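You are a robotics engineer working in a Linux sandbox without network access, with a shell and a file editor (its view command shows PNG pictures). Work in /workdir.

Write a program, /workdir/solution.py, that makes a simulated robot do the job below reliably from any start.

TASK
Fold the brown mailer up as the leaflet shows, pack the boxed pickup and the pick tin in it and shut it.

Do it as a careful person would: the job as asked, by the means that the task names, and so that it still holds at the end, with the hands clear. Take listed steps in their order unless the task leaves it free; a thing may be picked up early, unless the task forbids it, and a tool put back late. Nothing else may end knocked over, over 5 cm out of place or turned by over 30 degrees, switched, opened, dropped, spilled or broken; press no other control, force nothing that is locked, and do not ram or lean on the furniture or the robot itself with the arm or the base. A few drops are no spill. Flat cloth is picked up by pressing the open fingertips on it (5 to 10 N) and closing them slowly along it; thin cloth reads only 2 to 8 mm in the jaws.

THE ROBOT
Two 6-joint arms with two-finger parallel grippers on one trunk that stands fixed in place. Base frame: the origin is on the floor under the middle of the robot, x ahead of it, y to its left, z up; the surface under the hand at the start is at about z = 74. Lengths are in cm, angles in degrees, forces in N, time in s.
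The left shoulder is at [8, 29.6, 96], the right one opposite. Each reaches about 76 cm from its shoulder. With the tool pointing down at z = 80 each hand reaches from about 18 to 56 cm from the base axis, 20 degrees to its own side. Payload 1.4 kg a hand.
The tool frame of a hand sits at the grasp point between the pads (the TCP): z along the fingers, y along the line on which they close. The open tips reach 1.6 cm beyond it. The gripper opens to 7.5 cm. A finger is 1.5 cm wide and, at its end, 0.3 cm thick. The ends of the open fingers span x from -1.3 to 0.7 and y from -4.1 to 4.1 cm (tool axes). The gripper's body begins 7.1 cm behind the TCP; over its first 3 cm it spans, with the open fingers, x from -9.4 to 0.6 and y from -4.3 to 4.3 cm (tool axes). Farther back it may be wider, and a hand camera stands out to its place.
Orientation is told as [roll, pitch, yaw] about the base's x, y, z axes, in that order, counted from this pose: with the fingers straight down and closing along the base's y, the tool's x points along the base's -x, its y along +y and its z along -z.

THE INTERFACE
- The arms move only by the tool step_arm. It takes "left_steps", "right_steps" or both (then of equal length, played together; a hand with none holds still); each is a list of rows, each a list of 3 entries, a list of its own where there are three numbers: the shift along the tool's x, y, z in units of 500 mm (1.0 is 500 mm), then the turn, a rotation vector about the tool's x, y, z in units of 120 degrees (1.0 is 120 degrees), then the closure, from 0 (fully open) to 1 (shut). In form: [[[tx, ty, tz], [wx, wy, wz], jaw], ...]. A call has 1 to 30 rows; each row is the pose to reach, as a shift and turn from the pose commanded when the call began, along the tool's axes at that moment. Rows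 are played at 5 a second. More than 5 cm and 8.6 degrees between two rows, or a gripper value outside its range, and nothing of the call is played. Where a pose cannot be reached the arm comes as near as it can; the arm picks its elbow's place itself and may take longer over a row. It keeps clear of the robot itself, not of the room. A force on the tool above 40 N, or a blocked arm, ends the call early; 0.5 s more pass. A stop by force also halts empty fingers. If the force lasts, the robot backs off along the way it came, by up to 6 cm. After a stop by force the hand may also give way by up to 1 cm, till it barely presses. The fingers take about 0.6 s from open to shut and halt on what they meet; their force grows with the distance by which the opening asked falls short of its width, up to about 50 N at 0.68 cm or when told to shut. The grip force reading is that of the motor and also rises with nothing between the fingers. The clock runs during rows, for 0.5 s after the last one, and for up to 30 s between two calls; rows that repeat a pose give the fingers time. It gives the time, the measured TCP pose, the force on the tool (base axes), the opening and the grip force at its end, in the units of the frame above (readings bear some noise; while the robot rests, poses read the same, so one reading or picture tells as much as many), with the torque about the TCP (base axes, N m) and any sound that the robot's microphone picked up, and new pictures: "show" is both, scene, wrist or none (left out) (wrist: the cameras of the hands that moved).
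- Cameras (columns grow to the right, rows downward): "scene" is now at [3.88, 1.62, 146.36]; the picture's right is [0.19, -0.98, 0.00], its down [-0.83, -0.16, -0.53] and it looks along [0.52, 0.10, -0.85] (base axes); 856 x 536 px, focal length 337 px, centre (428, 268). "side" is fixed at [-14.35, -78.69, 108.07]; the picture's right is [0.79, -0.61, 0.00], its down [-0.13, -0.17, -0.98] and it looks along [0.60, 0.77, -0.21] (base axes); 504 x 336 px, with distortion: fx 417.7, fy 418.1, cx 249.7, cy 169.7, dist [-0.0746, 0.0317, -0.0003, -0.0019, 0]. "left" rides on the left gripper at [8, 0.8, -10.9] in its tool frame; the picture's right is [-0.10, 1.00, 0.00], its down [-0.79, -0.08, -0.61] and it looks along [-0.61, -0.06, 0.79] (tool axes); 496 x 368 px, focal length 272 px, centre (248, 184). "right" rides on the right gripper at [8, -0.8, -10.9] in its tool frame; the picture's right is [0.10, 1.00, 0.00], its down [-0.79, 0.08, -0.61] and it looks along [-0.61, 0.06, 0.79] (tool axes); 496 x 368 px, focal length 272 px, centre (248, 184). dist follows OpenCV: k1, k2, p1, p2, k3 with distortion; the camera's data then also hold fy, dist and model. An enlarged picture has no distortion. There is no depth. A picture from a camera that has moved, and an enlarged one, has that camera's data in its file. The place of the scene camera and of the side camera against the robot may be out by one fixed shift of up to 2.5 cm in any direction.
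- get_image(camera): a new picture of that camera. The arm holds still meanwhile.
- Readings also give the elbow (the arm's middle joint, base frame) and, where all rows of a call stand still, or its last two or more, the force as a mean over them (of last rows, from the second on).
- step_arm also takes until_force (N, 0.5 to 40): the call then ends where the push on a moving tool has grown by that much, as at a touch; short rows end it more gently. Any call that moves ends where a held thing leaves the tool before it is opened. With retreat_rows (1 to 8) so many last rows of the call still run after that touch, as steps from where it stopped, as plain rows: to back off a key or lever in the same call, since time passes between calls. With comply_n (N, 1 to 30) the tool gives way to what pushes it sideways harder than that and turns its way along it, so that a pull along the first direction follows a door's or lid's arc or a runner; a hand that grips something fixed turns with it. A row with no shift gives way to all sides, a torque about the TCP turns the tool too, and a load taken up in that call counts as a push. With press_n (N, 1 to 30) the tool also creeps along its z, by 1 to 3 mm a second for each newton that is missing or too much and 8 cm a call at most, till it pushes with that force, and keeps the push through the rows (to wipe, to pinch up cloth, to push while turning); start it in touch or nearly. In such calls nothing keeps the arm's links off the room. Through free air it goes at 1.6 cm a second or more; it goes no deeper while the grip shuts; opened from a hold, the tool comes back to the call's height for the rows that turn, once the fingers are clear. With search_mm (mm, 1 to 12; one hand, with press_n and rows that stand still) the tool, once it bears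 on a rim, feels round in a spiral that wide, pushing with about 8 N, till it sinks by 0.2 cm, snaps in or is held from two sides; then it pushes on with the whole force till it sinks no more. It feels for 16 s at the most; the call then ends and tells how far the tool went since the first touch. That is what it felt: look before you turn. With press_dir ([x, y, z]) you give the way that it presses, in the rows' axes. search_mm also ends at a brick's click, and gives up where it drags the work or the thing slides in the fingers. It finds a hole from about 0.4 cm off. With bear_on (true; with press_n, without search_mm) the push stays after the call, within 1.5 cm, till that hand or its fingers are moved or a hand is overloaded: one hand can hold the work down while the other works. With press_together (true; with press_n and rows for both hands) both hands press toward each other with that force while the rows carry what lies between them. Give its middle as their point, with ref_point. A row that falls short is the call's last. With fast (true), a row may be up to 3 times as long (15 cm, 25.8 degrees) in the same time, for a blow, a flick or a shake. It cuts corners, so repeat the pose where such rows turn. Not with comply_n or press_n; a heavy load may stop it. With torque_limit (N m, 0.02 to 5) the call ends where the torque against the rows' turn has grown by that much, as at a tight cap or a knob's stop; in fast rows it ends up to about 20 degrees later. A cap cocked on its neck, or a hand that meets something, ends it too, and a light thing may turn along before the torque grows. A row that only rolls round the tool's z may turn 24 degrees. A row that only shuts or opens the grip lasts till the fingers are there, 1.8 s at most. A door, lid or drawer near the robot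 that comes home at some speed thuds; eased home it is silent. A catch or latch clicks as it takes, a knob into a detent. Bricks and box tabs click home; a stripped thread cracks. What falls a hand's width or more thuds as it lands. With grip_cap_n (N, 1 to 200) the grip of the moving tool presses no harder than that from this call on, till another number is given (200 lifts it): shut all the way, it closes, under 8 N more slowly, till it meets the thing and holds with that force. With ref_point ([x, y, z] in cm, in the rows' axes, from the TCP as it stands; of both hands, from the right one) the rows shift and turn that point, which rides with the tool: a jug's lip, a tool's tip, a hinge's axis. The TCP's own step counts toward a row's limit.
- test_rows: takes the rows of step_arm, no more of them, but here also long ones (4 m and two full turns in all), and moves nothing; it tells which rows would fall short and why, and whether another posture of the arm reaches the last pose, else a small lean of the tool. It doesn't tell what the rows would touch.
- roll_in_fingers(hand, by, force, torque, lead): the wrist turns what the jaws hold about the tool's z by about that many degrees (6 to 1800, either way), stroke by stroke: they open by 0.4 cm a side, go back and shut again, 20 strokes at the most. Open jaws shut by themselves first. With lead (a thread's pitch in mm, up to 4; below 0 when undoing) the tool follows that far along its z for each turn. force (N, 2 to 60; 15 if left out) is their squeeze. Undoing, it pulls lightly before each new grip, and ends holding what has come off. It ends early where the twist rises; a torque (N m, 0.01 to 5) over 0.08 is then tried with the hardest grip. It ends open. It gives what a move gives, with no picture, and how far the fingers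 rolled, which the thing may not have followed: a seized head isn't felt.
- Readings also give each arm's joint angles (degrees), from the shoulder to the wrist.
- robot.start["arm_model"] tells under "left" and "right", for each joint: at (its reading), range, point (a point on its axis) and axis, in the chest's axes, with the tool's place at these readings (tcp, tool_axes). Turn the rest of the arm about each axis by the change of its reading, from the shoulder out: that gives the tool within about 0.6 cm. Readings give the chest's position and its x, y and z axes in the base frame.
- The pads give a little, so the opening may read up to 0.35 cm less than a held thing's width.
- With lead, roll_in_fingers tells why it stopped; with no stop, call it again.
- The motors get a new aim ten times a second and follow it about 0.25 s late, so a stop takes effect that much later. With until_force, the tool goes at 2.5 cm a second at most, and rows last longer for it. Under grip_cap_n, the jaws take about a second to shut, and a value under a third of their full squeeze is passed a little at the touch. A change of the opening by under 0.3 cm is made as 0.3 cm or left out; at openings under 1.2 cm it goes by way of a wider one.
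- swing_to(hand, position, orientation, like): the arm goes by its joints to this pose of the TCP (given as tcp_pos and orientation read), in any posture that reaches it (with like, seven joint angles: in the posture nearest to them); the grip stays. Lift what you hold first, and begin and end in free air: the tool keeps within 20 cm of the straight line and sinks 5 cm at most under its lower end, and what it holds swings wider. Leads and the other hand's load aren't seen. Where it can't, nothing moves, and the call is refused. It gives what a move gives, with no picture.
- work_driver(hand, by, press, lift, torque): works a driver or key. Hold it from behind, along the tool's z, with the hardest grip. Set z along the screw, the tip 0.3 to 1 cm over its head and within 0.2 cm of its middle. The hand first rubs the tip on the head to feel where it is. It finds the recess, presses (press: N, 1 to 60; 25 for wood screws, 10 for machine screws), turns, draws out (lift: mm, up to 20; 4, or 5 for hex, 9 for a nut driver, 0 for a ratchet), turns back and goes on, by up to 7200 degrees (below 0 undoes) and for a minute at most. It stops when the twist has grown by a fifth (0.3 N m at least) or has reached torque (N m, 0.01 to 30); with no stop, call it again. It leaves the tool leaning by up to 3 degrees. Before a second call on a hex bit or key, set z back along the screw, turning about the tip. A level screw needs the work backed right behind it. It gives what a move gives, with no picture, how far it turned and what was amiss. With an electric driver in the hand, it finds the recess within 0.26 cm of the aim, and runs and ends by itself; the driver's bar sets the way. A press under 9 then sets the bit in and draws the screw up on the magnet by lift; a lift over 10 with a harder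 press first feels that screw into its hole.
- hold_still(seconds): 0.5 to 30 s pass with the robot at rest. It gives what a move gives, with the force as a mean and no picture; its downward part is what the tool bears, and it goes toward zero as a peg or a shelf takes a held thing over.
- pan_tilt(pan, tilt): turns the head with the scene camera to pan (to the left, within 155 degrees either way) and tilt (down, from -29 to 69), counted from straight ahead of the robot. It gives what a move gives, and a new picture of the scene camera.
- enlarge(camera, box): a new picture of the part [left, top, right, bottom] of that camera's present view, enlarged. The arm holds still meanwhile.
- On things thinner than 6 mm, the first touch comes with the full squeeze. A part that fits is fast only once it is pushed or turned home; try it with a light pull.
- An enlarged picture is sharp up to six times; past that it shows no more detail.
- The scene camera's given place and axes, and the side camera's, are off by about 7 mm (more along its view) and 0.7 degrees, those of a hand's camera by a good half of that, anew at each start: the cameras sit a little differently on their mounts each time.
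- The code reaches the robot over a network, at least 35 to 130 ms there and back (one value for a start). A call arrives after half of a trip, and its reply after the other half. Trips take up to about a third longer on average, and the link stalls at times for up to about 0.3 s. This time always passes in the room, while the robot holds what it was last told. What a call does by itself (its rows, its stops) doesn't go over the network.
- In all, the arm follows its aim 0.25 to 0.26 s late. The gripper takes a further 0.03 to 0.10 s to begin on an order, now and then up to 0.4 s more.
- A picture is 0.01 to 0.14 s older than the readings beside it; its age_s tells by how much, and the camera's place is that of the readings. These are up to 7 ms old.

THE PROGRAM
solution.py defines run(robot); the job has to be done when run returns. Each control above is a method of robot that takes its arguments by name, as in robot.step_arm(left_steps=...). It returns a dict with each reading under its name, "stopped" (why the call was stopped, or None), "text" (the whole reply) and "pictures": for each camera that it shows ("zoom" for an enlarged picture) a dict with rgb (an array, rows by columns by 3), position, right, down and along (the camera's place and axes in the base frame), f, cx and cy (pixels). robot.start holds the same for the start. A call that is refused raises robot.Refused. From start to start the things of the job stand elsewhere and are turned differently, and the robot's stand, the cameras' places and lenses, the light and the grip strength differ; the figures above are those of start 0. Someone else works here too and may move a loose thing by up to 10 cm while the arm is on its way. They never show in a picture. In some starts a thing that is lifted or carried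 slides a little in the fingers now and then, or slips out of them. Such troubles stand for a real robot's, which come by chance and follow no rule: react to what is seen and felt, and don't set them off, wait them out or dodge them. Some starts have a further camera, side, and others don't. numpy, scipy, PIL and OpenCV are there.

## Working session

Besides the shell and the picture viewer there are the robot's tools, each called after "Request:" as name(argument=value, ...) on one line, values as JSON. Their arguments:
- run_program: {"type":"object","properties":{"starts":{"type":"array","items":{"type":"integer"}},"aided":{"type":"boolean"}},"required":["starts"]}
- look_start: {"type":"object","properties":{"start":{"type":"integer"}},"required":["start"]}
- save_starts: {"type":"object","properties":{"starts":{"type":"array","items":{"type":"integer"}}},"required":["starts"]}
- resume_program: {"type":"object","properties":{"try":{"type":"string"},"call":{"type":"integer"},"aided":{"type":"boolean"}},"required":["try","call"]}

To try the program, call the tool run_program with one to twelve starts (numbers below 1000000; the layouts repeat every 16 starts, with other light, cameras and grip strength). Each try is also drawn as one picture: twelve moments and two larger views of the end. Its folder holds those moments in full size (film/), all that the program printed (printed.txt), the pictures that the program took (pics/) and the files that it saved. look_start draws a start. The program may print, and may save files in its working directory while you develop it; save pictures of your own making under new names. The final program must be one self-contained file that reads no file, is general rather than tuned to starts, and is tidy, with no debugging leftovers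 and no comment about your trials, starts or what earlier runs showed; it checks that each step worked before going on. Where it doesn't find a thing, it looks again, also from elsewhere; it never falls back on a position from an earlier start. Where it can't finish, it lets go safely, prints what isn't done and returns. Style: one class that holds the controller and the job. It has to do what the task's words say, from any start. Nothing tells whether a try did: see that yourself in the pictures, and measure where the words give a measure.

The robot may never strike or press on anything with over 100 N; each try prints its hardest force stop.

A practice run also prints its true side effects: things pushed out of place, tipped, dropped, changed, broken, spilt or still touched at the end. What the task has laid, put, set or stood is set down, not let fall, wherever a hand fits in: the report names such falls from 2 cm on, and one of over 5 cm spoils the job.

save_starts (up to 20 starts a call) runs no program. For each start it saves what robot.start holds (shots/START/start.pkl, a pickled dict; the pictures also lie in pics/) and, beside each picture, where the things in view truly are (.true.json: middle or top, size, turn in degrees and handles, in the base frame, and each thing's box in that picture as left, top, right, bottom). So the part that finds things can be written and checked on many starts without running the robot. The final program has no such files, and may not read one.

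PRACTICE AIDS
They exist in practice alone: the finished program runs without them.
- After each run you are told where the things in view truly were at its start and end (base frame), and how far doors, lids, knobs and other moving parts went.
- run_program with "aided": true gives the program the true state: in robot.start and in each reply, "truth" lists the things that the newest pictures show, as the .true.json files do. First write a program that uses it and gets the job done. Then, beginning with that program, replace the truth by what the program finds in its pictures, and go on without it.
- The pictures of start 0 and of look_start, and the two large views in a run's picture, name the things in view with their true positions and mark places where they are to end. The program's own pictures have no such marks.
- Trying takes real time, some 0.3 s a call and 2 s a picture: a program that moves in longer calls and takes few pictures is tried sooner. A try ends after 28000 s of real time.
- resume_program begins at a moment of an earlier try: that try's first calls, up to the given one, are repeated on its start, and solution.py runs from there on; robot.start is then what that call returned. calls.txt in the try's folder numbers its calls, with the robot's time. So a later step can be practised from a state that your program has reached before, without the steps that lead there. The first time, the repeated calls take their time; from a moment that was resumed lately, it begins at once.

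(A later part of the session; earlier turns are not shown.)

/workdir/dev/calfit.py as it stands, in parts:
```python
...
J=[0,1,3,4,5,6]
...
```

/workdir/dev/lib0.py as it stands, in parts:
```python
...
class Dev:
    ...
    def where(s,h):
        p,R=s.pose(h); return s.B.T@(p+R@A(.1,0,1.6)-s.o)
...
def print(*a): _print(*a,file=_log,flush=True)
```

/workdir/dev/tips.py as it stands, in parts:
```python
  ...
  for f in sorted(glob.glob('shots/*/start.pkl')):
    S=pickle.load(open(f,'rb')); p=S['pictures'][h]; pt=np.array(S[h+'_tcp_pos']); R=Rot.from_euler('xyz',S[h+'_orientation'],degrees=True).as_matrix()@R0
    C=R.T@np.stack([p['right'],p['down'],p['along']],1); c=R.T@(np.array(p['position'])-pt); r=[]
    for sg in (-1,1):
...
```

View /tmp/a.png

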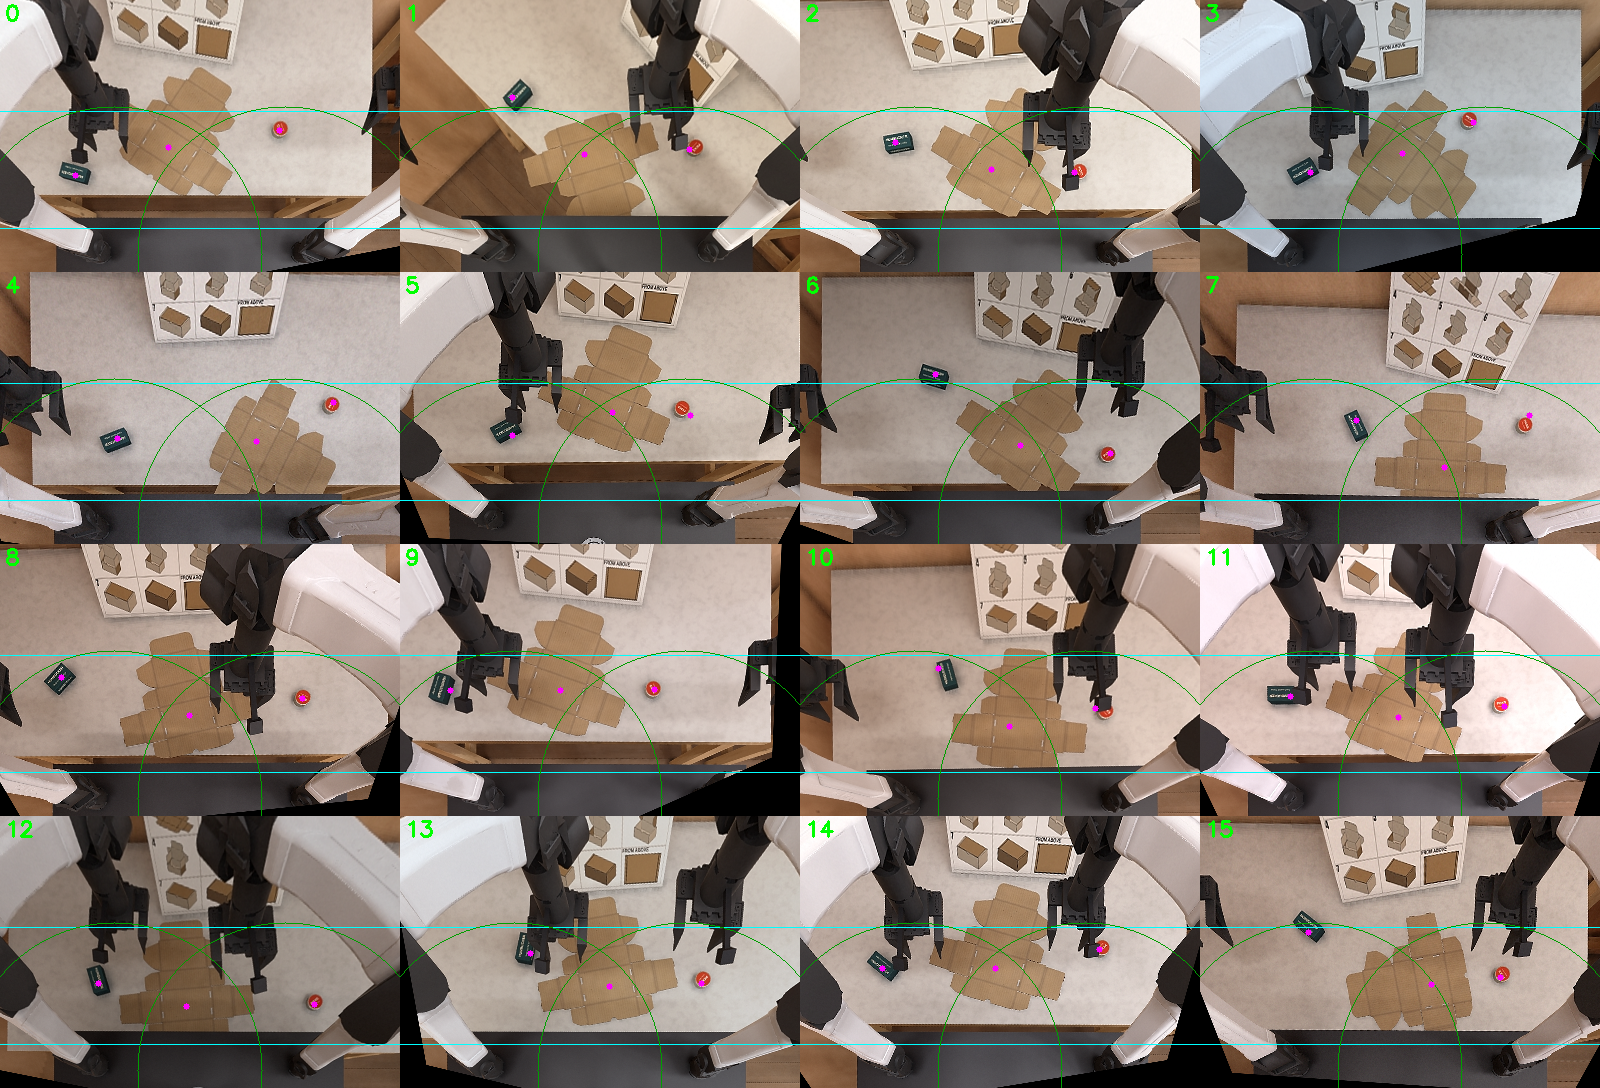

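```bash
mkdir -p /workdir/src; cd /workdir; cat > src/00_head.py <<'EOF'
"""Fold the brown mailer, pack the boxed pickup and the pick tin in it, and shut it.

Lengths are in cm and angles in degrees. The mailer's frame has its origin on the table under the
middle of the floor panel, X to the right, Y toward the lid and Z up.
"""
import cv2
import numpy as np
from scipy.spatial.transform import Rotation

RIGHT, LEFT = 1, -1
NAME = {RIGHT: 'right', LEFT: 'left'}
TABLE = 74.0
UP = np.array([0.0, 0.0, 1.0])
FINGERS_DOWN = np.diag([-1.0, 1.0, -1.0])
TIP = np.array([0.1, 0.0, 1.6])
OPEN = 7.5
CARD = 0.3


def vec(*values):
    return np.array(values, float)


def unit(v):
    return v / (np.linalg.norm(v, axis=-1, keepdims=True) + 1e-12)


def turn(v):
    return cv2.Rodrigues(np.radians(np.asarray(v, float)))[0]


def turn_of(matrix):
    return np.degrees(Rotation.from_matrix(matrix).as_rotvec())


def sin(a):
    return np.sin(np.radians(a))


def cos(a):
    return np.cos(np.radians(a))


def atan2(y, x):
    return np.degrees(np.arctan2(y, x))


def wrap(a):
    return (a + 180) % 360 - 180


def tool(fin=90, back=0, side=0):
    """Fingers down with their broad part toward the heading fin; the wrist then leans away from
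    that heading by back, and to the left of it by side."""
    return turn([0, 0, fin]) @ turn([-side, 0, 0]) @ turn([0, -back, 0]) @ FINGERS_DOWN


def grip(hand, fin=90, back=0, side=0):
    """tool() as told for the right hand, mirrored for the left one."""
    return tool(fin, back, side) if hand == RIGHT else tool(180 - fin, back, -side)


# The arm: base turn, upper arm, forearm and wrist link (from the vertical), wrist swing and roll.
UPPER_ARM, FOREARM, WRIST_LINK = 26.4, 25.23, 7.38
WRIST_TO_TCP = vec(4.34, 0, 16.67)


def shoulder(hand):
    return vec(6, -30 * hand, 96)


def joints_of(hand, position, axes):
    """The joint angles for a TCP pose, and how many degrees they keep from the nearest limit."""
    wrist = position - axes @ WRIST_TO_TCP - shoulder(hand)
    heading = atan2(wrist[1], wrist[0])
    local = turn([0, 0, -heading]) @ axes
    link = atan2(local[0, 2], local[2, 2]) % 360
    swing = -np.degrees(np.arcsin(np.clip(local[1, 2], -1, 1)))
    roll = atan2(local[1, 0], local[1, 1])
    out = np.hypot(wrist[0], wrist[1]) - 2 - WRIST_LINK * sin(link)
    up = wrist[2] - WRIST_LINK * cos(link)
    bend = (out ** 2 + up ** 2 - UPPER_ARM ** 2 - FOREARM ** 2) / (2 * UPPER_ARM * FOREARM)
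    elbow = np.degrees(np.arccos(np.clip(bend, -1, 1)))
    upper = atan2(out, up) - atan2(FOREARM * sin(elbow), UPPER_ARM + FOREARM * cos(elbow))
    slack = min(elbow - 12 - 100 * max(bend - 1, 0), 161 - elbow, 88 - abs(link - upper - elbow - 13.75),
                88 - abs(swing), 118 - abs(roll), upper + 88)
    return vec(heading, upper, upper + elbow, link, swing, roll), slack


def pose_of(hand, q):
    out = 2 + UPPER_ARM * sin(q[1]) + FOREARM * sin(q[2]) + WRIST_LINK * sin(q[3])
    up = UPPER_ARM * cos(q[1]) + FOREARM * cos(q[2]) + WRIST_LINK * cos(q[3])
    axes = turn([0, 0, q[0]]) @ turn([0, q[3], 0]) @ turn([q[4], 0, 0]) @ turn([0, 0, q[5]])
    return shoulder(hand) + vec(out * cos(q[0]), out * sin(q[0]), up) + axes @ WRIST_TO_TCP, axes


def blank_panels():
    """The flat blank: for each panel its parent, a point of its crease, the way that it extends
    from there, and its convex outline, which begins and ends on the crease."""
    def both_halves(points):
        return points + [(-x, y) for x, y in reversed(points)]

    panels = {
        'floor': (None, (0, 0), (0, 1), both_halves([(9.33, -5.64), (9.33, 5.64)])),
        'front': ('floor', (0, -5.64), (0, -1), both_halves([(9, -5.64), (9, -12.45)])),
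        'back': ('floor', (0, 5.64), (0, 1), both_halves([(9, 5.64), (9, 12.54)])),
        'lid': ('back', (0, 12.54), (0, 1), both_halves([(8.2, 12.54), (8.2, 23.53)])),
        'tuck': ('lid', (0, 23.53), (0, 1), both_halves(
            [(7.7, 23.53), (7.7, 27.65), (7.5, 28.5), (7.1, 29.1), (6.5, 29.5), (5.7, 29.65)]))}
    ear = [(9, 5.8), (14.05, 5.8), (14.05, 10.7), (11.6, 12.03), (9, 12.24)]
    wing = [(8.2, 12.7), (10.2, 13.3), (11.4, 14.1), (12.2, 14.9), (14.05, 17.3), (14.05, 20.6), (8.2, 22.8)]
    for s in (RIGHT, LEFT):
        for name, parent, outline in (
                ('front ear', 'front', [(x, -y) for x, y in ear]),
                ('back ear', 'back', ear),
                ('wing', 'lid', wing),
                ('outer', 'floor', [(9.33, -5.72), (16.23, -5.72), (16.23, 5.72), (9.33, 5.72)]),
                ('top', ('outer', s), [(16.23, -5.28), (16.92, -5.28), (16.92, 5.28), (16.23, 5.28)]),
                ('inner', ('top', s), [(16.92, -5.28), (23.58, -5.02), (23.58, 5.02), (16.92, 5.28)])):
            panels[name, s] = (parent, (s * outline[0][0], 0), (s, 0), [(s * x, y) for x, y in outline])
    return panels


def outline_samples(panels, step=0.45):
    """Points along the panels' edges: the panel, the point and the edge's outward normal."""
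    owners, points, normals = [], [], []
    for index, (name, (_, _, _, outline)) in enumerate(panels.items()):
        corners = np.array(outline, float)
        for a, b in zip(corners, np.roll(corners, -1, 0)):
            normal = unit(vec(b[1] - a[1], a[0] - b[0]))
            normal *= np.sign(normal @ (a - corners.mean(0)))
            count = max(1, int(np.linalg.norm(b - a) / step))
            for share in (np.arange(count) + 0.5) / count:
                x, y = a + (b - a) * share
                on_notch = y < -12.4 and abs(x) < 1.3
                on_tab = abs(x) > 23.5 and 1.8 < abs(y) < 4.1
                if not (on_notch or on_tab):
                    owners.append(index)
                    points.append((x, y, 0))
                    normals.append((*normal, 0))
    return np.array(owners), np.array(points), np.array(normals)


PANELS = blank_panels()
INDEX = {name: i for i, name in enumerate(PANELS)}
PARENT = [INDEX.get(panel[0]) for panel in PANELS.values()]
CREASE = np.array([(*panel[1], 0) for panel in PANELS.values()], float)
CREASE_AXIS = np.cross([(*panel[2], 0) for panel in PANELS.values()], UP)
OUTLINE = [np.array([(x, y, 0) for x, y in panel[3]], float) for panel in PANELS.values()]
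EDGE_OWNER, EDGE_POINT, EDGE_NORMAL = outline_samples(PANELS)
CARRIED_BY = np.eye(len(PANELS), dtype=bool)
for _child, _parent in enumerate(PARENT[1:], 1):
    CARRIED_BY[_child] |= CARRIED_BY[_parent]


def shape_of(blank):
    """Each panel's rotation and shift from flat coordinates, for blank = (x, y, yaw, creases...)."""
    turns, shifts = [turn([0, 0, blank[2]])], [vec(blank[0], blank[1], TABLE + CARD / 2)]
    for i, parent in enumerate(PARENT[1:], 1):
        turns.append(turns[parent] @ turn(CREASE_AXIS[i] * blank[2 + i]))
        shifts.append(shifts[parent] + (turns[parent] - turns[i]) @ CREASE[i])
    return np.array(turns), np.array(shifts)


def panel_hits(shape, eye, points):
    """For rays from eye through points: the nearest panel met, and where (1 is at the point)."""
    nearest, panel = np.full(len(points), np.inf), np.full(len(points), -1)
    for i, (axes, shift) in enumerate(zip(*shape)):
        start, rays = (eye - shift) @ axes, (points - eye) @ axes
        reach = -start[2] / np.where(np.abs(rays[:, 2]) < 1e-9, 1e-9, rays[:, 2])
        hit = start[:2] + reach[:, None] * rays[:, :2]
        corners = OUTLINE[i][:, :2]
        along = np.roll(corners, -1, 0) - corners
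        cross = along[:, 0] * (hit[:, 1:] - corners[:, 1]) - along[:, 1] * (hit[:, :1] - corners[:, 0])
        better = ((cross > 0).all(1) | (cross < 0).all(1)) & (reach > 0) & (reach < nearest)
        nearest[better], panel[better] = reach[better], i
    return panel, nearest


def project(view, points):
    local = (np.asarray(points, float) - view['eye']) @ view['axes']
    return view['centre'] + view['f'] * local[..., :2] / np.maximum(local[..., 2:], 0.1)


def unproject(view, pixels, height):
    """Where the rays through pixels meet the level that lies height over the table."""
    flat = (np.asarray(pixels, float) - view['centre']) / view['f']
    rays = np.concatenate([flat, np.ones_like(flat[..., :1])], -1) @ view['axes'].T
    return view['eye'] + rays * (TABLE + height - view['eye'][2]) / np.minimum(rays[..., 2:], -1e-3)


def sample(image, pixels):
    pixels = np.clip(pixels - 0.5, -9, 9999).astype(np.float32)
    return cv2.remap(image, pixels[..., 0], pixels[..., 1], cv2.INTER_LINEAR,
                     borderMode=cv2.BORDER_CONSTANT, borderValue=(np.nan,) * 4)


# The estimate: each arm's errors (joint zeros, their slopes, its stand, its camera's mount), the
# scene camera's error, and the blank's place and crease angles.
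ARM_SPREAD = np.r_[0.7, 1.5, 1.5, 4, 2.5, 3.5, [0.4] * 6, 0.9, 0.9, 0.9, 0.6, 0.8, 0.5, [0.5] * 3, [0.45] * 3]
ARM = {RIGHT: slice(0, 24), LEFT: slice(24, 48)}
SCENE = slice(48, 54)
BLANK = slice(54, 56 + len(PANELS))
WORK_MIDDLE = vec(36, 0, 80)


def true_pose(hand, position, axes, errors):
    """Where a hand truly is when it reads this pose: its joints' zeros are off and its wrist sags."""
    q, _ = joints_of(hand, position, axes)
    middle = vec(45 * hand, 45, 140, 170, 0, 0)
    change = errors[:6] + errors[6:12] * np.radians(q - middle)
    change[3] += 0.5 * sin(q[3])
    change[4] += 0.3 * sin(q[4]) * cos(q[3])
    change[1:4] = np.cumsum(change[1:4])
    ideal, moved = pose_of(hand, q), pose_of(hand, q + change)
    stand = turn(errors[15:18])
    place = position + moved[0] - ideal[0]
    return WORK_MIDDLE + stand @ (place - WORK_MIDDLE) + errors[12:15], stand @ moved[1] @ ideal[1].T @ axes


class MailerJob:
    """The controller and the job."""

    def __init__(self, robot):
        self.robot = robot
        self.reading = dict(robot.start)
        self.command = {hand: self.read_pose(hand) for hand in NAME}
        self.gap = {hand: self.reading[NAME[hand] + '_width'] for hand in NAME}
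        spread = np.r_[ARM_SPREAD, ARM_SPREAD, [1.5] * 3, [0.7] * 3, 5, 5, 10, [0.2] * (len(PANELS) - 1)]
        self.state, self.doubt = np.zeros(len(spread)), np.diag(spread ** 2)
        self.scene = robot.start['pictures']['scene']
EOF
cat > src/10_motion.py <<'EOF'

    # ------------------------------------------------------------------ moving

    def call(self, control, **arguments):
        reply = getattr(self.robot, control)(**arguments)
        self.reading.update(reply)
        return reply

    def read_pose(self, hand):
        angles = self.reading[NAME[hand] + '_orientation']
        axes = Rotation.from_euler('xyz', angles, degrees=True).as_matrix() @ FINGERS_DOWN
        return vec(*self.reading[NAME[hand] + '_tcp_pos']), axes

    def width(self, hand):
        return self.reading[NAME[hand] + '_width']

    def frame(self):
        x, y, yaw = self.state[BLANK][:3]
        return vec(x, y, TABLE), turn([0, 0, yaw])

    def tip(self, hand):
        """The point between a hand's fingertips and the tool's axes, in the mailer's frame."""
        position, axes = true_pose(hand, *self.read_pose(hand), self.state[ARM[hand]])
        origin, frame = self.frame()
        return (position + axes @ TIP - origin) @ frame, frame.T @ axes

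    def at(self, point, axes, gap=0.0, speed=3.0):
        """A waypoint for the fingertips in the mailer's frame; speed is in cm a row."""
        origin, frame = self.frame()
        return origin + frame @ vec(*point), frame @ axes, gap, speed

    def aim(self, hand, point, axes):
        """The pose to command so that the fingertips truly come to point."""
        wanted = point - axes @ TIP
        position, turned = wanted, axes
        for _ in range(4):
            got, got_axes = true_pose(hand, position, turned, self.state[ARM[hand]])
            position, turned = position + wanted - got, axes @ got_axes.T @ turned
        return position, turned

    def rows_to(self, hand, waypoints):
        rows, (position, axes), gap = [], self.command[hand], self.gap[hand]
        for point, new_axes, new_gap, speed in waypoints:
            new_position, new_axes = self.aim(hand, point, new_axes)
            start, end = position + axes @ TIP, new_position + new_axes @ TIP
            twist = turn_of(axes.T @ new_axes)
            count = int(max(np.linalg.norm(end - start) / speed, np.linalg.norm(twist) / min(8, 3 + 2 * speed))) + 1
            for share in np.arange(1, count + 1) / count:
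                between = axes @ turn(twist * share)
                rows.append((start + (end - start) * share - between @ TIP, between, gap + (new_gap - gap) * share))
            position, axes, gap = new_position, new_axes, new_gap
        return rows

    def move(self, paths, **options):
        """Play each hand's waypoints, both hands at once. False if the robot stopped on the way."""
        rows = {hand: self.rows_to(hand, waypoints) for hand, waypoints in paths.items()}
        count = max(map(len, rows.values()))
        for first in range(0, count, 30):
            steps, ends = {}, {}
            for hand, path in rows.items():
                part = (path + path[-1:] * (count - len(path)))[first:first + 30]
                position, axes = self.command[hand]
                steps[NAME[hand] + '_steps'] = [
                    [((p - position) @ axes / 50).tolist(), (turn_of(axes.T @ a) / 120).tolist(),
                     float(np.clip(1 - gap / OPEN, 0, 1))] for p, a, gap in part]
                ends[hand] = part[-1]
            reply = self.call('step_arm', **steps, **options)
            for hand, (position, axes, gap) in ends.items():
                self.command[hand], self.gap[hand] = (position, axes), gap
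            if reply['stopped']:
                for hand in rows:
                    self.command[hand] = self.read_pose(hand)
                return False
        return True

    def go(self, hand, *waypoints, **options):
        return self.move({hand: waypoints}, **options)

    def wait(self, seconds):
        while seconds > 0:
            self.call('hold_still', seconds=float(np.clip(seconds, 0.5, 30)))
            seconds -= 30
EOF
cat > src/20_fit.py <<'EOF'

    # ------------------------------------------------------------------ seeing

    def view_of(self, picture, hand=None):
        """A picture with its camera as told; hand names the arm that carries the camera."""
        logs = np.log(cv2.GaussianBlur(picture['rgb'].astype(np.float32) + 6, (0, 0), 0.7))
        told = vec(*picture['position']), np.stack([picture[k] for k in ('right', 'down', 'along')], 1)
        view = {'rgb': picture['rgb'], 'logs': logs, 'f': picture['f'], 'centre': vec(picture['cx'], picture['cy']),
                'told': told, 'hand': hand, 'read': hand and self.read_pose(hand)}
        view['eye'], view['axes'] = self.camera_of(view, self.state)
        return view

    @staticmethod
    def camera_of(view, state):
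        eye, axes = view['told']
        if view['hand'] is None:
            return eye + state[SCENE][:3], turn(state[SCENE][3:]) @ axes
        errors, (position, tool_axes) = state[ARM[view['hand']]], view['read']
        true_position, true_axes = true_pose(view['hand'], position, tool_axes, errors)
        return (true_position + true_axes @ ((eye - position) @ tool_axes + errors[18:21]),
                true_axes @ turn(errors[21:24]) @ tool_axes.T @ axes)

    def wrist_view(self, hand):
        return self.view_of(self.call('get_image', camera=NAME[hand])['pictures'][NAME[hand]], hand)

    def scene_view(self, points=None):
        """The scene camera's picture, enlarged round points if there are any."""
        if points is None:
            self.scene = self.call('get_image', camera='scene')['pictures']['scene']
            return self.view_of(self.scene)
        pixels = project(self.view_of(self.scene), points)
        size = vec(*self.scene['rgb'].shape[1::-1])
        half = size / 2 * np.clip((np.ptp(pixels, axis=0) / size).max() * 1.15, 1 / 6, 1)
        middle = np.clip((pixels.min(0) + pixels.max(0)) / 2, half, size - half)
        box = [int(v) for v in np.r_[middle - half, middle + half]]
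        return self.view_of(self.call('enlarge', camera='scene', box=box)['pictures']['zoom'])

    def corners(self):
        return np.vstack([outline @ axes.T + shift for outline, axes, shift in zip(OUTLINE, *shape_of(self.state[BLANK]))])

    @staticmethod
    def visible_edges(view, shape):
        """The edge points that a view should show: panel, point, pixel, outward normal in the picture,
        and whether more card lies beyond them."""
        turns, shifts = shape[0][EDGE_OWNER], shape[1][EDGE_OWNER]
        points = np.einsum('nij,nj->ni', turns, EDGE_POINT) + shifts
        outward, faces = np.einsum('nij,nj->ni', turns, EDGE_NORMAL), turns[:, :, 2]
        distance = np.linalg.norm(points - view['eye'], axis=1)
        sight = unit(points - view['eye'])
        across = unit(np.cross(sight, np.cross(faces, outward)))
        across *= np.sign((across * outward).sum(1))[:, None]
        points = points + faces * np.sign((across * faces).sum(1))[:, None] * CARD / 2
        pixels = project(view, points)
        normals = unit(project(view, points + 0.01 * across) - pixels)
        along = unit(project(view, points + 0.01 * np.cross(faces, outward)) - pixels)
        normals = unit(normals - along * (normals * along).sum(1)[:, None])
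        inside, _ = panel_hits(shape, view['eye'], points - 0.45 * across)
        beyond, reach = panel_hits(shape, view['eye'], points + 0.3 * across)
        behind = (reach - 1) * distance
        parallel = np.abs((shape[0][beyond, :, 2] * faces).sum(1)) > 0.9
        hidden = (beyond >= 0) & ((behind < -0.6) | (parallel & (behind < 1.0)))
        size = view['rgb'].shape[1::-1]
        keep = ((inside == EDGE_OWNER) & ~hidden & ((pixels > 2) & (pixels < vec(*size) - 2)).all(1)
                & ((points - view['eye']) @ view['axes'][:, 2] > 3))
        return EDGE_OWNER[keep], points[keep], pixels[keep], normals[keep], beyond[keep] >= 0

    @staticmethod
    def edge_strength(view, pixels, normals, on_card, reach):
        """How much the picture looks like a card's edge at offsets along each normal."""
        offsets = np.arange(-reach - 4, reach + 4.1, 0.5)
        strip = sample(view['logs'], pixels[:, None] + offsets[None, :, None] * normals[:, None])
        blue, brown, light = strip[..., 2], strip[..., 0] - strip[..., 2], strip[..., 0]
        lit = (light[:, :-16] > 4.25) & (light[:, 16:] > 4.25)
        on_table = np.where(brown[:, :-16] - brown[:, 16:] > 0.22, blue[:, 10:-6] - blue[:, 6:-10], 0)
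        shaded = np.where(np.minimum(brown[:, :-16], brown[:, 16:]) > 0.45, np.abs(light[:, 10:-6] - light[:, 6:-10]), 0)
        return offsets[8:-8], np.nan_to_num(np.where(on_card[:, None], shaded, on_table) * lit)

    def edge_equations(self, view, blank, reach):
        """For each edge point found: its miss in pixels, and the miss's derivatives by the camera's
        shift and turn and by the blank's numbers. Also which points were to be seen and found."""
        shape = shape_of(blank)
        owners, points, pixels, normals, on_card = self.visible_edges(view, shape)
        if not len(owners):
            return np.zeros(0), np.zeros((0, 6 + len(blank))), on_card, on_card
        offsets, strength = self.edge_strength(view, pixels, normals, on_card, reach)
        best = (strength * np.exp(-0.5 * (offsets / reach) ** 2)).argmax(1)
        rows, peak = np.arange(len(best)), np.clip(best, 1, len(offsets) - 2)
        before, top, after = strength[rows, peak - 1], strength[rows, peak], strength[rows, peak + 1]
        found = (best == peak) & (top > np.where(on_card, 0.07, 0.1))
        miss = offsets[peak] + 0.25 * np.clip((before - after) / np.minimum(before - 2 * top + after, -1e-6), -2, 2)
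        local = (points - view['eye']) @ view['axes']
        slope = np.c_[normals, -(normals * local[:, :2]).sum(1) / local[:, 2]] * view['f'] / local[:, 2:] @ view['axes'].T
        hinges = np.einsum('nij,nj->ni', shape[0], CREASE) + shape[1]
        axes = np.einsum('nij,nj->ni', shape[0], CREASE_AXIS)
        axes[0] = UP
        by_angle = (np.cross(points[:, None] - hinges, slope[:, None]) * axes).sum(2) * CARRIED_BY[owners]
        by_camera = np.c_[-slope, -np.radians(np.cross(points - view['eye'], slope))]
        return miss[found], np.c_[by_camera, slope[:, :2], np.radians(by_angle)][found], on_card, found

    def fit(self, view, reaches=(12, 8, 5, 3, 3)):
        """Fit the blank's edges to a view and, if they match, update the whole estimate by it.
        Returns the share of the edges against the table that matched."""
        eye, axes = self.camera_of(view, self.state)
        blank = self.state[BLANK].copy()
        link = np.zeros((6 + len(blank), len(self.state)))
        link[6:, BLANK] = np.eye(len(blank))
        for i in range(len(self.state))[ARM.get(view['hand'], SCENE)]:
            nudged = self.camera_of(view, self.state + 0.01 * (np.arange(len(self.state)) == i))
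            link[:6, i] = np.r_[nudged[0] - eye, turn_of(nudged[1] @ axes.T)] / 0.01
        play = np.r_[[0.12] * 3, [0.25] * 3] if view['hand'] else np.full(6, 0.02)
        prior = link @ self.doubt @ link.T + np.diag(np.r_[play, np.full(len(blank), 0.02)] ** 2)
        prior_weight, change = np.linalg.inv(prior), np.zeros(len(prior))
        for reach in reaches:
            view['eye'], view['axes'] = eye + change[:3], turn(change[3:6]) @ axes
            miss, slopes, on_card, found = self.edge_equations(view, blank + change[6:], reach)
            noise = max(reach / 6, 0.6) * np.where(on_card[found], 2.5, 1)
            step = np.zeros_like(change)
            for _ in range(4):
                weights = 0.15 / (noise ** 2 + (miss - slopes @ step) ** 2)
                weight = prior_weight + slopes.T @ (weights[:, None] * slopes)
                step = np.linalg.solve(weight, slopes.T @ (weights * miss) - prior_weight @ change)
            change += step
        view['eye'], view['axes'] = eye + change[:3], turn(change[3:6]) @ axes
        matched = (~on_card[found] & (np.abs(miss - slopes @ step) < 1.5)).sum()
        share = matched / max((~on_card).sum(), 1)
        view['surprise'] = change @ prior_weight @ change
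        if matched < 30 or share < 0.2 or view['surprise'] > 90:
            view['eye'], view['axes'] = eye, axes
            return 0.0
        gain = self.doubt @ link.T @ prior_weight
        self.state += gain @ change
        self.doubt -= gain @ (prior - np.linalg.inv(weight)) @ gain.T
        return share

    def loosen(self, entries, spreads):
        """Forget what was known of these entries of the estimate, beyond their values."""
        self.doubt[entries, :] = self.doubt[:, entries] = 0
        self.doubt[entries, entries] = np.square(spreads)

    def fit_fingertips(self, view):
        """Learn a camera's mount from where its open fingertips lie in a view."""
        hand, entries = view['hand'], np.arange(len(self.state))[ARM[view['hand']]][18:]
        position, axes = view['read']
        eye, camera = (view['told'][0] - position) @ axes, axes.T @ view['told'][1]
        tips = vec([0.5, -self.width(hand) / 2 - 0.15, 1.63], [0.5, self.width(hand) / 2 + 0.15, 1.63])

        def expected(mount):
            return project(dict(view, eye=eye + mount[:3], axes=turn(mount[3:]) @ camera), tips).ravel()

        seen = []
        for u, v in expected(np.zeros(6)).reshape(2, 2).astype(int):
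            patch = view['rgb'][v - 28:v + 28, u - 28:u + 28].max(2).astype(np.float32)
            patch = cv2.resize(patch, None, fx=4, fy=4, interpolation=cv2.INTER_CUBIC)
            dark, light = np.percentile(patch, [3, 70])
            labels = cv2.connectedComponents((patch < 0.6 * dark + 0.4 * light).astype(np.uint8))[1]
            rows, columns = np.where(labels == np.bincount(labels[-1][labels[-1] > 0], minlength=2).argmax())
            if light < 100 or not len(rows) or rows.min() < 4 or np.ptp(columns[rows < rows.min() + 8]) > 32:
                return False
            seen += [(columns[rows < rows.min() + 8].mean() + 0.5) / 4 + u - 28, rows.min() / 4 + v - 28]
        miss = seen - expected(self.state[entries])
        link = np.zeros((4, len(self.state)))
        link[:, entries] = np.stack([expected(self.state[entries] + step) - expected(self.state[entries])
                                     for step in 0.01 * np.eye(6)], 1) / 0.01
        weight = np.linalg.inv(link @ self.doubt @ link.T + 0.7 ** 2 * np.eye(4))
        if miss @ weight @ miss > 25:
            return False
        gain = self.doubt @ link.T @ weight
        self.state += gain @ miss
        self.doubt -= gain @ link @ self.doubt
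        return True
EOF
cat > dev/t1.py <<'EOF'
import glob,pickle,time
exec(''.join(open(f).read() for f in sorted(glob.glob('/workdir/src/[012]*.py'))))
np.set_printoptions(precision=2,suppress=True,linewidth=170)
class Rb: pass
for run,sh in (('011_start13',13),('011_start24',8)):
    out,T,am=pickle.load(open(f'/workdir/runs/{run}/data.pkl','rb'))
    r=Rb(); r.start=pickle.load(open(f'/workdir/shots/{sh}/start.pkl','rb')); J=MailerJob(r)
    for h in NAME:
        q,sl=joints_of(h,*J.read_pose(h)); print(q,sl,r.start[NAME[h]+'_joint angles'],pose_of(h,q)[0]-J.read_pose(h)[0],turn_of(pose_of(h,q)[1].T@J.read_pose(h)[1]))
        if sh==13: print(J.fit_fingertips(J.view_of(r.start['pictures'][NAME[h]],h)))
    m=T['brown mailer']; J.state[54:57]=[m['centre'][0]+1,m['centre'][1]-1,m['yaw']+2]
    for e in out:
        h={'right':1,'left':-1}.get(e[0])
        if h: J.reading.update(e[2])
        v=J.view_of(e[1],h); e0,a0=v['eye'],v['axes']; b0=J.state[54:57].copy(); t=time.time()
        s=J.fit(v,(40,40,25,15,8,4,3,3))
        if h:
            p,R=true_pose(h,*v['read'],J.state[ARM[h]]); tip=p+R@TIP; d=v['eye']+v['axes']@a0.T@(tip-e0)-tip-np.r_[J.state[54:56]-b0[:2],0]
            print(e[0][0],'%.2f %3.0f'%(s,v['surprise']),d,'%.1fs'%(time.time()-t))
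    print(J.state[:24],J.state[24:48],J.state[48:57],m['centre'],m['yaw'],sep='\n')
EOF
python3 dev/t1.py | pr -2 -t -w 200
```

```text
[ 13.67	  9.79	86.78 180.03  -0.31  13.37] 8.502908238183295 [13.7, 9.9, 0.0, 90.6, 79.4, 89.7, 13 -79.0
True												    [ 40.87  10.09  85.82 179.67  -0.38	 40.67] 7.8985020295575765 [40.8, 10.2, 0.0, 89.4, 80.1, 89.7,
[-35.72	 23.95	91.97 179.81  -0.26 -35.42] 13.901820773224713 [35.7, 24.1, 0.0, 81.6, 74.1, 90.3,  [ 39.35   3.51  91.13 179.84  -0.51	 39.15] 13.03795986008285 [-39.3, 3.6, 0.0, 101.3, 74.9, 90.5,
True												    r 0.67   2 [ 2.29  1.42 -0.38] 0.1s
r 0.64	 2 [-0.39  1.11 -0.02] 0.1s								    r 0.45   1 [-0.    0.24 -0.16] 0.1s
r 0.55	 1 [ 0.08 -0.08 -0.35] 0.1s								    r 0.59   2 [ 0.1  -0.55 -0.35] 0.1s
r 0.60	 1 [ 0.08 -0.11 -0.13] 0.1s								    r 0.50   1 [ 0.03 -0.11  0.06] 0.1s
r 0.49	 1 [ 0.01 -0.01	 0.11] 0.1s								    r 0.72   2 [-0.23 -0.08 -0.19] 0.1s
r 0.74	 2 [-0.24  0.03 -0.13] 0.1s								    r 0.68   1 [-0.05 -0.08  0.03] 0.1s
r 0.67	 1 [-0.07 -0.06	 0.03] 0.1s								    r 0.81   1 [ 0.06 -0.09  0.02] 0.1s
r 0.81	 1 [ 0.	  -0.05	 0.02] 0.1s								    r 0.69   0 [-0.04 -0.   -0.09] 0.1s
r 0.70	 1 [-0.05 -0.02 -0.11] 0.1s								    r 0.65   1 [0.14 0.03 0.  ] 0.1s
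r 0.62	 1 [ 0.11 -0.02	 0.01] 0.1s								    r 0.88   1 [ 0.01 -0.17  0.14] 0.1s
r 0.88	 1 [ 0.04 -0.07	 0.14] 0.1s								    r 0.96   2 [ 0.1  -0.12 -0.01] 0.1s
r 0.96	 3 [ 0.07 -0.15	 0.  ] 0.1s								    r 0.93   0 [0.02 0.	  0.04] 0.1s
r 0.95	 0 [-0.03 -0.01	 0.04] 0.1s								    r 0.49   1 [-0.08  0.06 -0.01] 0.1s
r 0.44	 0 [-0.02  0.03	 0.03] 0.1s								    r 0.44   1 [0.07 0.05 0.01] 0.1s
r 0.60	 1 [0.1	 0.01 0.03] 0.1s								    r 0.60   1 [-0.07  0.04 -0.05] 0.1s
r 0.71	 1 [-0.09  0.04 -0.03] 0.1s								    r 0.81   0 [ 0.   -0.02  0.02] 0.1s
r 0.82	 1 [ 0.	  -0.13	 0.04] 0.1s								    r 0.63   0 [-0.01  0.03 -0.02] 0.1s
r 0.64	 0 [0.05 0.   0.06] 0.1s								    r 0.58   0 [-0.02 -0.07  0.01] 0.1s
r 0.58	 1 [ 0.05 -0.12 -0.01] 0.1s								    r 0.93   0 [0.03 0.02 0.08] 0.1s
r 0.93	 0 [-0.02  0.08	 0.03] 0.1s								    r 0.95   2 [-0.06  0.08  0.1 ] 0.1s
r 0.96	 1 [-0.08  0.01	 0.06] 0.1s								    r 0.93   1 [-0.13  0.05  0.05] 0.1s
r 0.96	 1 [-0.1   0.05	 0.08] 0.1s								    r 0.90   0 [0.02 0.03 0.02] 0.1s
r 0.91	 1 [ 0.04  0.07 -0.01] 0.1s								    l 0.52   5 [ 0.57  1.54 -0.15] 0.1s
l 0.61	 1 [ 0.62 -0.09	 0.08] 0.1s								    l 0.68   5 [ 0.55  0.23 -0.52] 0.1s
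l 0.73	 1 [ 0.18  0.16 -0.15] 0.1s								    l 0.83   1 [-0.1  -0.18 -0.13] 0.1s
l 0.93	 1 [ 0.02 -0.22	 0.18] 0.1s								    l 0.65   1 [ 0.11 -0.01  0.02] 0.1s
l 0.67	 2 [ 0.13 -0.13	 0.12] 0.1s								    l 0.94   2 [-0.21 -0.05 -0.17] 0.1s
l 0.95	 3 [-0.2  -0.25 -0.18] 0.1s								    l 0.64   2 [ 0.01 -0.15 -0.23] 0.1s
l 0.64	 1 [ 0.01  0.01 -0.1 ] 0.1s								    l 0.54   1 [-0.02 -0.14  0.02] 0.1s
l 0.48	 1 [-0.14 -0.06	 0.02] 0.1s								    l 0.67   1 [-0.02 -0.14 -0.05] 0.1s
l 0.74	 0 [-0.	  -0.07	 0.01] 0.1s								    l 0.95   1 [-0.02  0.05 -0.1 ] 0.1s
l 0.97	 1 [-0.07 -0.1	-0.08] 0.1s								    l 0.62   1 [ 0.02 -0.11  0.04] 0.1s
l 0.70	 1 [-0.03 -0.11 -0.  ] 0.1s								    l 0.90   1 [ 0.    0.02 -0.12] 0.1s
l 0.94	 1 [ 0.02  0.05 -0.1 ] 0.1s								    l 0.48   0 [ 0.01  0.   -0.01] 0.1s
l 0.59	 0 [0.07 0.05 0.04] 0.1s								    l 0.68   2 [-0.03 -0.09 -0.1 ] 0.1s
l 0.74	 2 [-0.1 -0.1 -0.1] 0.1s								    l 0.44   0 [-0.03 -0.02  0.01] 0.1s
l 0.41	 1 [-0.08 -0.06	 0.1 ] 0.1s								    l 0.62   1 [ 0.08 -0.06 -0.06] 0.1s
l 0.69	 1 [ 0.14 -0.02 -0.01] 0.1s								    l 0.53   1 [ 0.02 -0.11 -0.02] 0.1s
l 0.71	 1 [-0.	  -0.15	 0.01] 0.1s								    l 0.60   1 [ 0.1   0.01 -0.08] 0.1s
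l 0.69	 1 [ 0.13 -0.03	 0.01] 0.1s								    l 0.61   1 [-0.01 -0.04 -0.01] 0.1s
l 0.44	 1 [ 0.07 -0.03	 0.08] 0.1s								    l 0.62   1 [-0.07 -0.06 -0.01] 0.1s
l 0.63	 0 [-0.05  0.01	 0.01] 0.1s								    l 0.51   1 [ 0.06  0.11 -0.01] 0.1s
l 0.63	 1 [ 0.09  0.02 -0.05] 0.1s								    l 0.65   1 [ 0.1  -0.04 -0.	 ] 0.1s
l 0.72	 0 [ 0.04 -0.04	 0.  ] 0.1s								    l 0.61   1 [-0.   -0.04  0.09] 0.1s
l 0.61	 1 [-0.06  0.01	 0.05] 0.1s								    [ 0.37  0.62 -0.09 -0.84  0.54 -0.31 -0.22	0.08 -0.41 -0.26 -0.01 -0.03 -0.5   0.42  0.27	0.13 -0
[ 0.07	0.65  0.18 -3.18  1.18	3.46 -0.15  0.07 -0.34 -0.2  -0.06 -0.03 -0.45	0.2   0.56 -0.01 -0 [ 0.11  0.48  0.32	4.35 -1.65  3.13 -0.01	0.03 -0.2  -0.15  0.04 -0.1   1.4  -0.28 -0.25	0.32 -0
[ 0.1	0.48 -0.15 -1.74  1.05	2.69 -0.14  0.	 -0.17	0.01 -0.07 -0.11  0.18	0.09  0.2   0.13 -0 [ -2.37  -0.51   0.73   0.03   0.03	  0.14	34.53	4.07 -76.84]
[  0.77	 -0.92	-1.34	0.19   0.11   0.01  35.87  -3.19 -79.6 ]				    [35.0, 3.7, 74.1]
[35.2, -3.3, 74.1]										    -77.0
```

```bash
cd /workdir; python3 - <<'EOF'
import pickle
out,T,am=pickle.load(open('runs/011_start13/data.pkl','rb'))
for n,t in T.items(): print(n,{k:v for k,v in t.items() if k not in('name','box')})
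EOF
sed -i 's/turn(\[-side, 0, 0\])/turn([side, 0, 0])/; s/and to the left of it by side/and to the right of it by side/' src/00_head.py
python3 - <<'EOF'
exec(open('/workdir/src/00_head.py').read())
np.set_printoptions(precision=2,suppress=True)
print(-tool(90,30,0)[:,2],-tool(90,0,30)[:,2],-grip(LEFT,90,0,30)[:,2],-grip(LEFT,90,30,0)[:,2],tool(0))
EOF
tail -5 runs/011_start13/calls.txt; ls runs/011_start13 runs/011_start13/film
```

```text
brown mailer {'centre': [35.2, -3.3, 74.1], 'size': [18.6, 11.3, 0.3], 'yaw': -79.0, 'tilt': 0, 'foot_top_z': [74.0, 74.3]}
boxed pickup {'centre': [46.8, 24.4, 75.3], 'size': [9.0, 5.0, 2.7], 'yaw': -12.0, 'tilt': 0, 'foot_top_z': [74.0, 76.7]}
brown mailer inside {'top': [35.6, -3.2, 74.3], 'size': [14.2, 8.6], 'yaw': -79.0}
pick tin {'centre': [36.5, -35.6, 74.8], 'size': [5.4, 5.4, 1.7], 'yaw': 139.0, 'tilt': 0, 'foot_top_z': [74.0, 75.7]}
brown mailer left outer wall {'centre': [32.9, 9.3, 74.1], 'moves': 'turns', 'axis': [0.98, 0.18, 0.0], 'pivot': [33.5, 5.9, 74.1], 'now': -0.0, 'shut_open': [90.0, 0.0]}
brown mailer left wall top {'centre': [32.2, 13.0, 74.1], 'moves': 'turns', 'axis': [0.98, 0.18, 0.0], 'pivot': [32.2, 12.6, 74.1], 'now': 0.0, 'shut_open': [90.0, 0.0]}
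brown mailer left front ear {'centre': [24.3, 6.4, 74.1], 'handles': [[24.3, 8.3, 74.1]], 'moves': 'turns', 'axis': [0.98, 0.18, 0.0], 'pivot': [24.5, 3.8, 74.1], 'now': -0.0, 'shut_open': [90.0, 0.0]}
brown mailer left inner wall {'centre': [31.5, 16.6, 74.1], 'handles': [[31.0, 19.2, 74.1]], 'moves': 'turns', 'axis': [0.98, 0.18, 0.0], 'pivot': [32.1, 13.3, 74.1], 'now': 0.0, 'shut_open': [90.0, 0.0]}
brown mailer left back ear {'centre': [41.9, 9.6, 74.1], 'handles': [[41.2, 11.5, 74.1]], 'moves': 'turns', 'axis': [0.98, 0.18, 0.0], 'pivot': [42.6, 7.2, 74.1], 'now': 0.0, 'shut_open': [90.0, 0.0]}
brown mailer front wall {'centre': [26.3, -5.0, 74.1], 'moves': 'turns', 'axis': [-0.18, 0.98, 0.0], 'pivot': [29.7, -4.4, 74.1], 'now': 0.0, 'shut_open': [90.0, 0.0]}
brown mailer back wall {'centre': [44.2, -1.6, 74.1], 'moves': 'turns', 'axis': [0.18, -0.98, 0.0], 'pivot': [40.8, -2.3, 74.1], 'now': -0.0, 'shut_open': [90.0, 0.0]}
brown mailer right wall top {'centre': [38.3, -19.6, 74.1], 'moves': 'turns', 'axis': [-0.98, -0.18, 0.0], 'pivot': [38.2, -19.3, 74.1], 'now': 0.0, 'shut_open': [90.0, 0.0]}
brown mailer right inner wall {'centre': [38.9, -23.3, 74.1], 'handles': [[39.4, -25.9, 74.1]], 'moves': 'turns', 'axis': [-0.98, -0.18, 0.0], 'pivot': [38.3, -19.9, 74.1], 'now': 0.0, 'shut_open': [90.0, 0.0]}
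brown mailer right front ear {'centre': [28.5, -16.3, 74.1], 'handles': [[29.2, -18.1, 74.1]], 'moves': 'turns', 'axis': [-0.98, -0.18, 0.0], 'pivot': [27.8, -13.8, 74.1], 'now': -0.0, 'shut_open': [90.0, 0.0]}
brown mailer right outer wall {'centre': [37.6, -15.9, 74.1], 'moves': 'turns', 'axis': [-0.98, -0.18, 0.0], 'pivot': [36.9, -12.5, 74.1], 'now': -0.0, 'shut_open': [90.0, 0.0]}
brown mailer left lid wing {'centre': [51.0, 10.6, 74.1], 'handles': [[51.5, 13.4, 74.1]], 'moves': 'turns', 'axis': [0.98, 0.18, 0.0], 'pivot': [51.3, 8.0, 74.1], 'now': 0.0, 'shut_open': [90.0, 0.0]}
brown mailer lid {'centre': [53.0, 0.0, 74.1], 'moves': 'turns', 'axis': [0.18, -0.98, 0.0], 'pivot': [47.6, -1.0, 74.1], 'now': -0.0, 'shut_open': [90.0, 0.0]}
brown mailer right back ear {'centre': [46.1, -13.0, 74.1], 'handles': [[46.1, -15.0, 74.1]], 'moves': 'turns', 'axis': [-0.98, -0.18, 0.0], 'pivot': [45.9, -10.5, 74.1], 'now': 0.0, 'shut_open': [90.0, 0.0]}
brown mailer right lid wing {'centre': [54.9, -10.6, 74.1], 'handles': [[56.5, -13.0, 74.1]], 'moves': 'turns', 'axis': [-0.98, -0.18, 0.0], 'pivot': [54.3, -8.1, 74.1], 'now': 0.0, 'shut_open': [90.0, 0.0]}
brown mailer tuck flap {'centre': [61.4, 1.6, 74.1], 'handles': [[63.6, 2.0, 74.1]], 'moves': 'turns', 'axis': [0.18, -0.98, 0.0], 'pivot': [58.3, 1.0, 74.1], 'now': -0.0, 'shut_open': [90.0, 0.0]}
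[-0.   -0.5   0.87] [ 0.5  -0.    0.87] [-0.5   0.    0.87] [-0.   -0.5   0.87] [[-1.  0.  0.]
 [ 0.  1.  0.]
 [ 0.  0. -1.]]
90 133.5 s step_arm
91 134.3 s step_arm
92 137.2 s step_arm
93 138.0 s step_arm
94 141.1 s step_arm
runs/011_start13:
calls.txt
data.pkl
film
film.png
log.txt
pics
printed.txt
solution.py

runs/011_start13/film:
00_0s.png
01_7s.png
02_18s.png
03_30s.png
04_40s.png
05_52s.png
06_72s.png
07_86s.png
08_100s.png
09_115s.png
10_128s.png
11_141s.png
```

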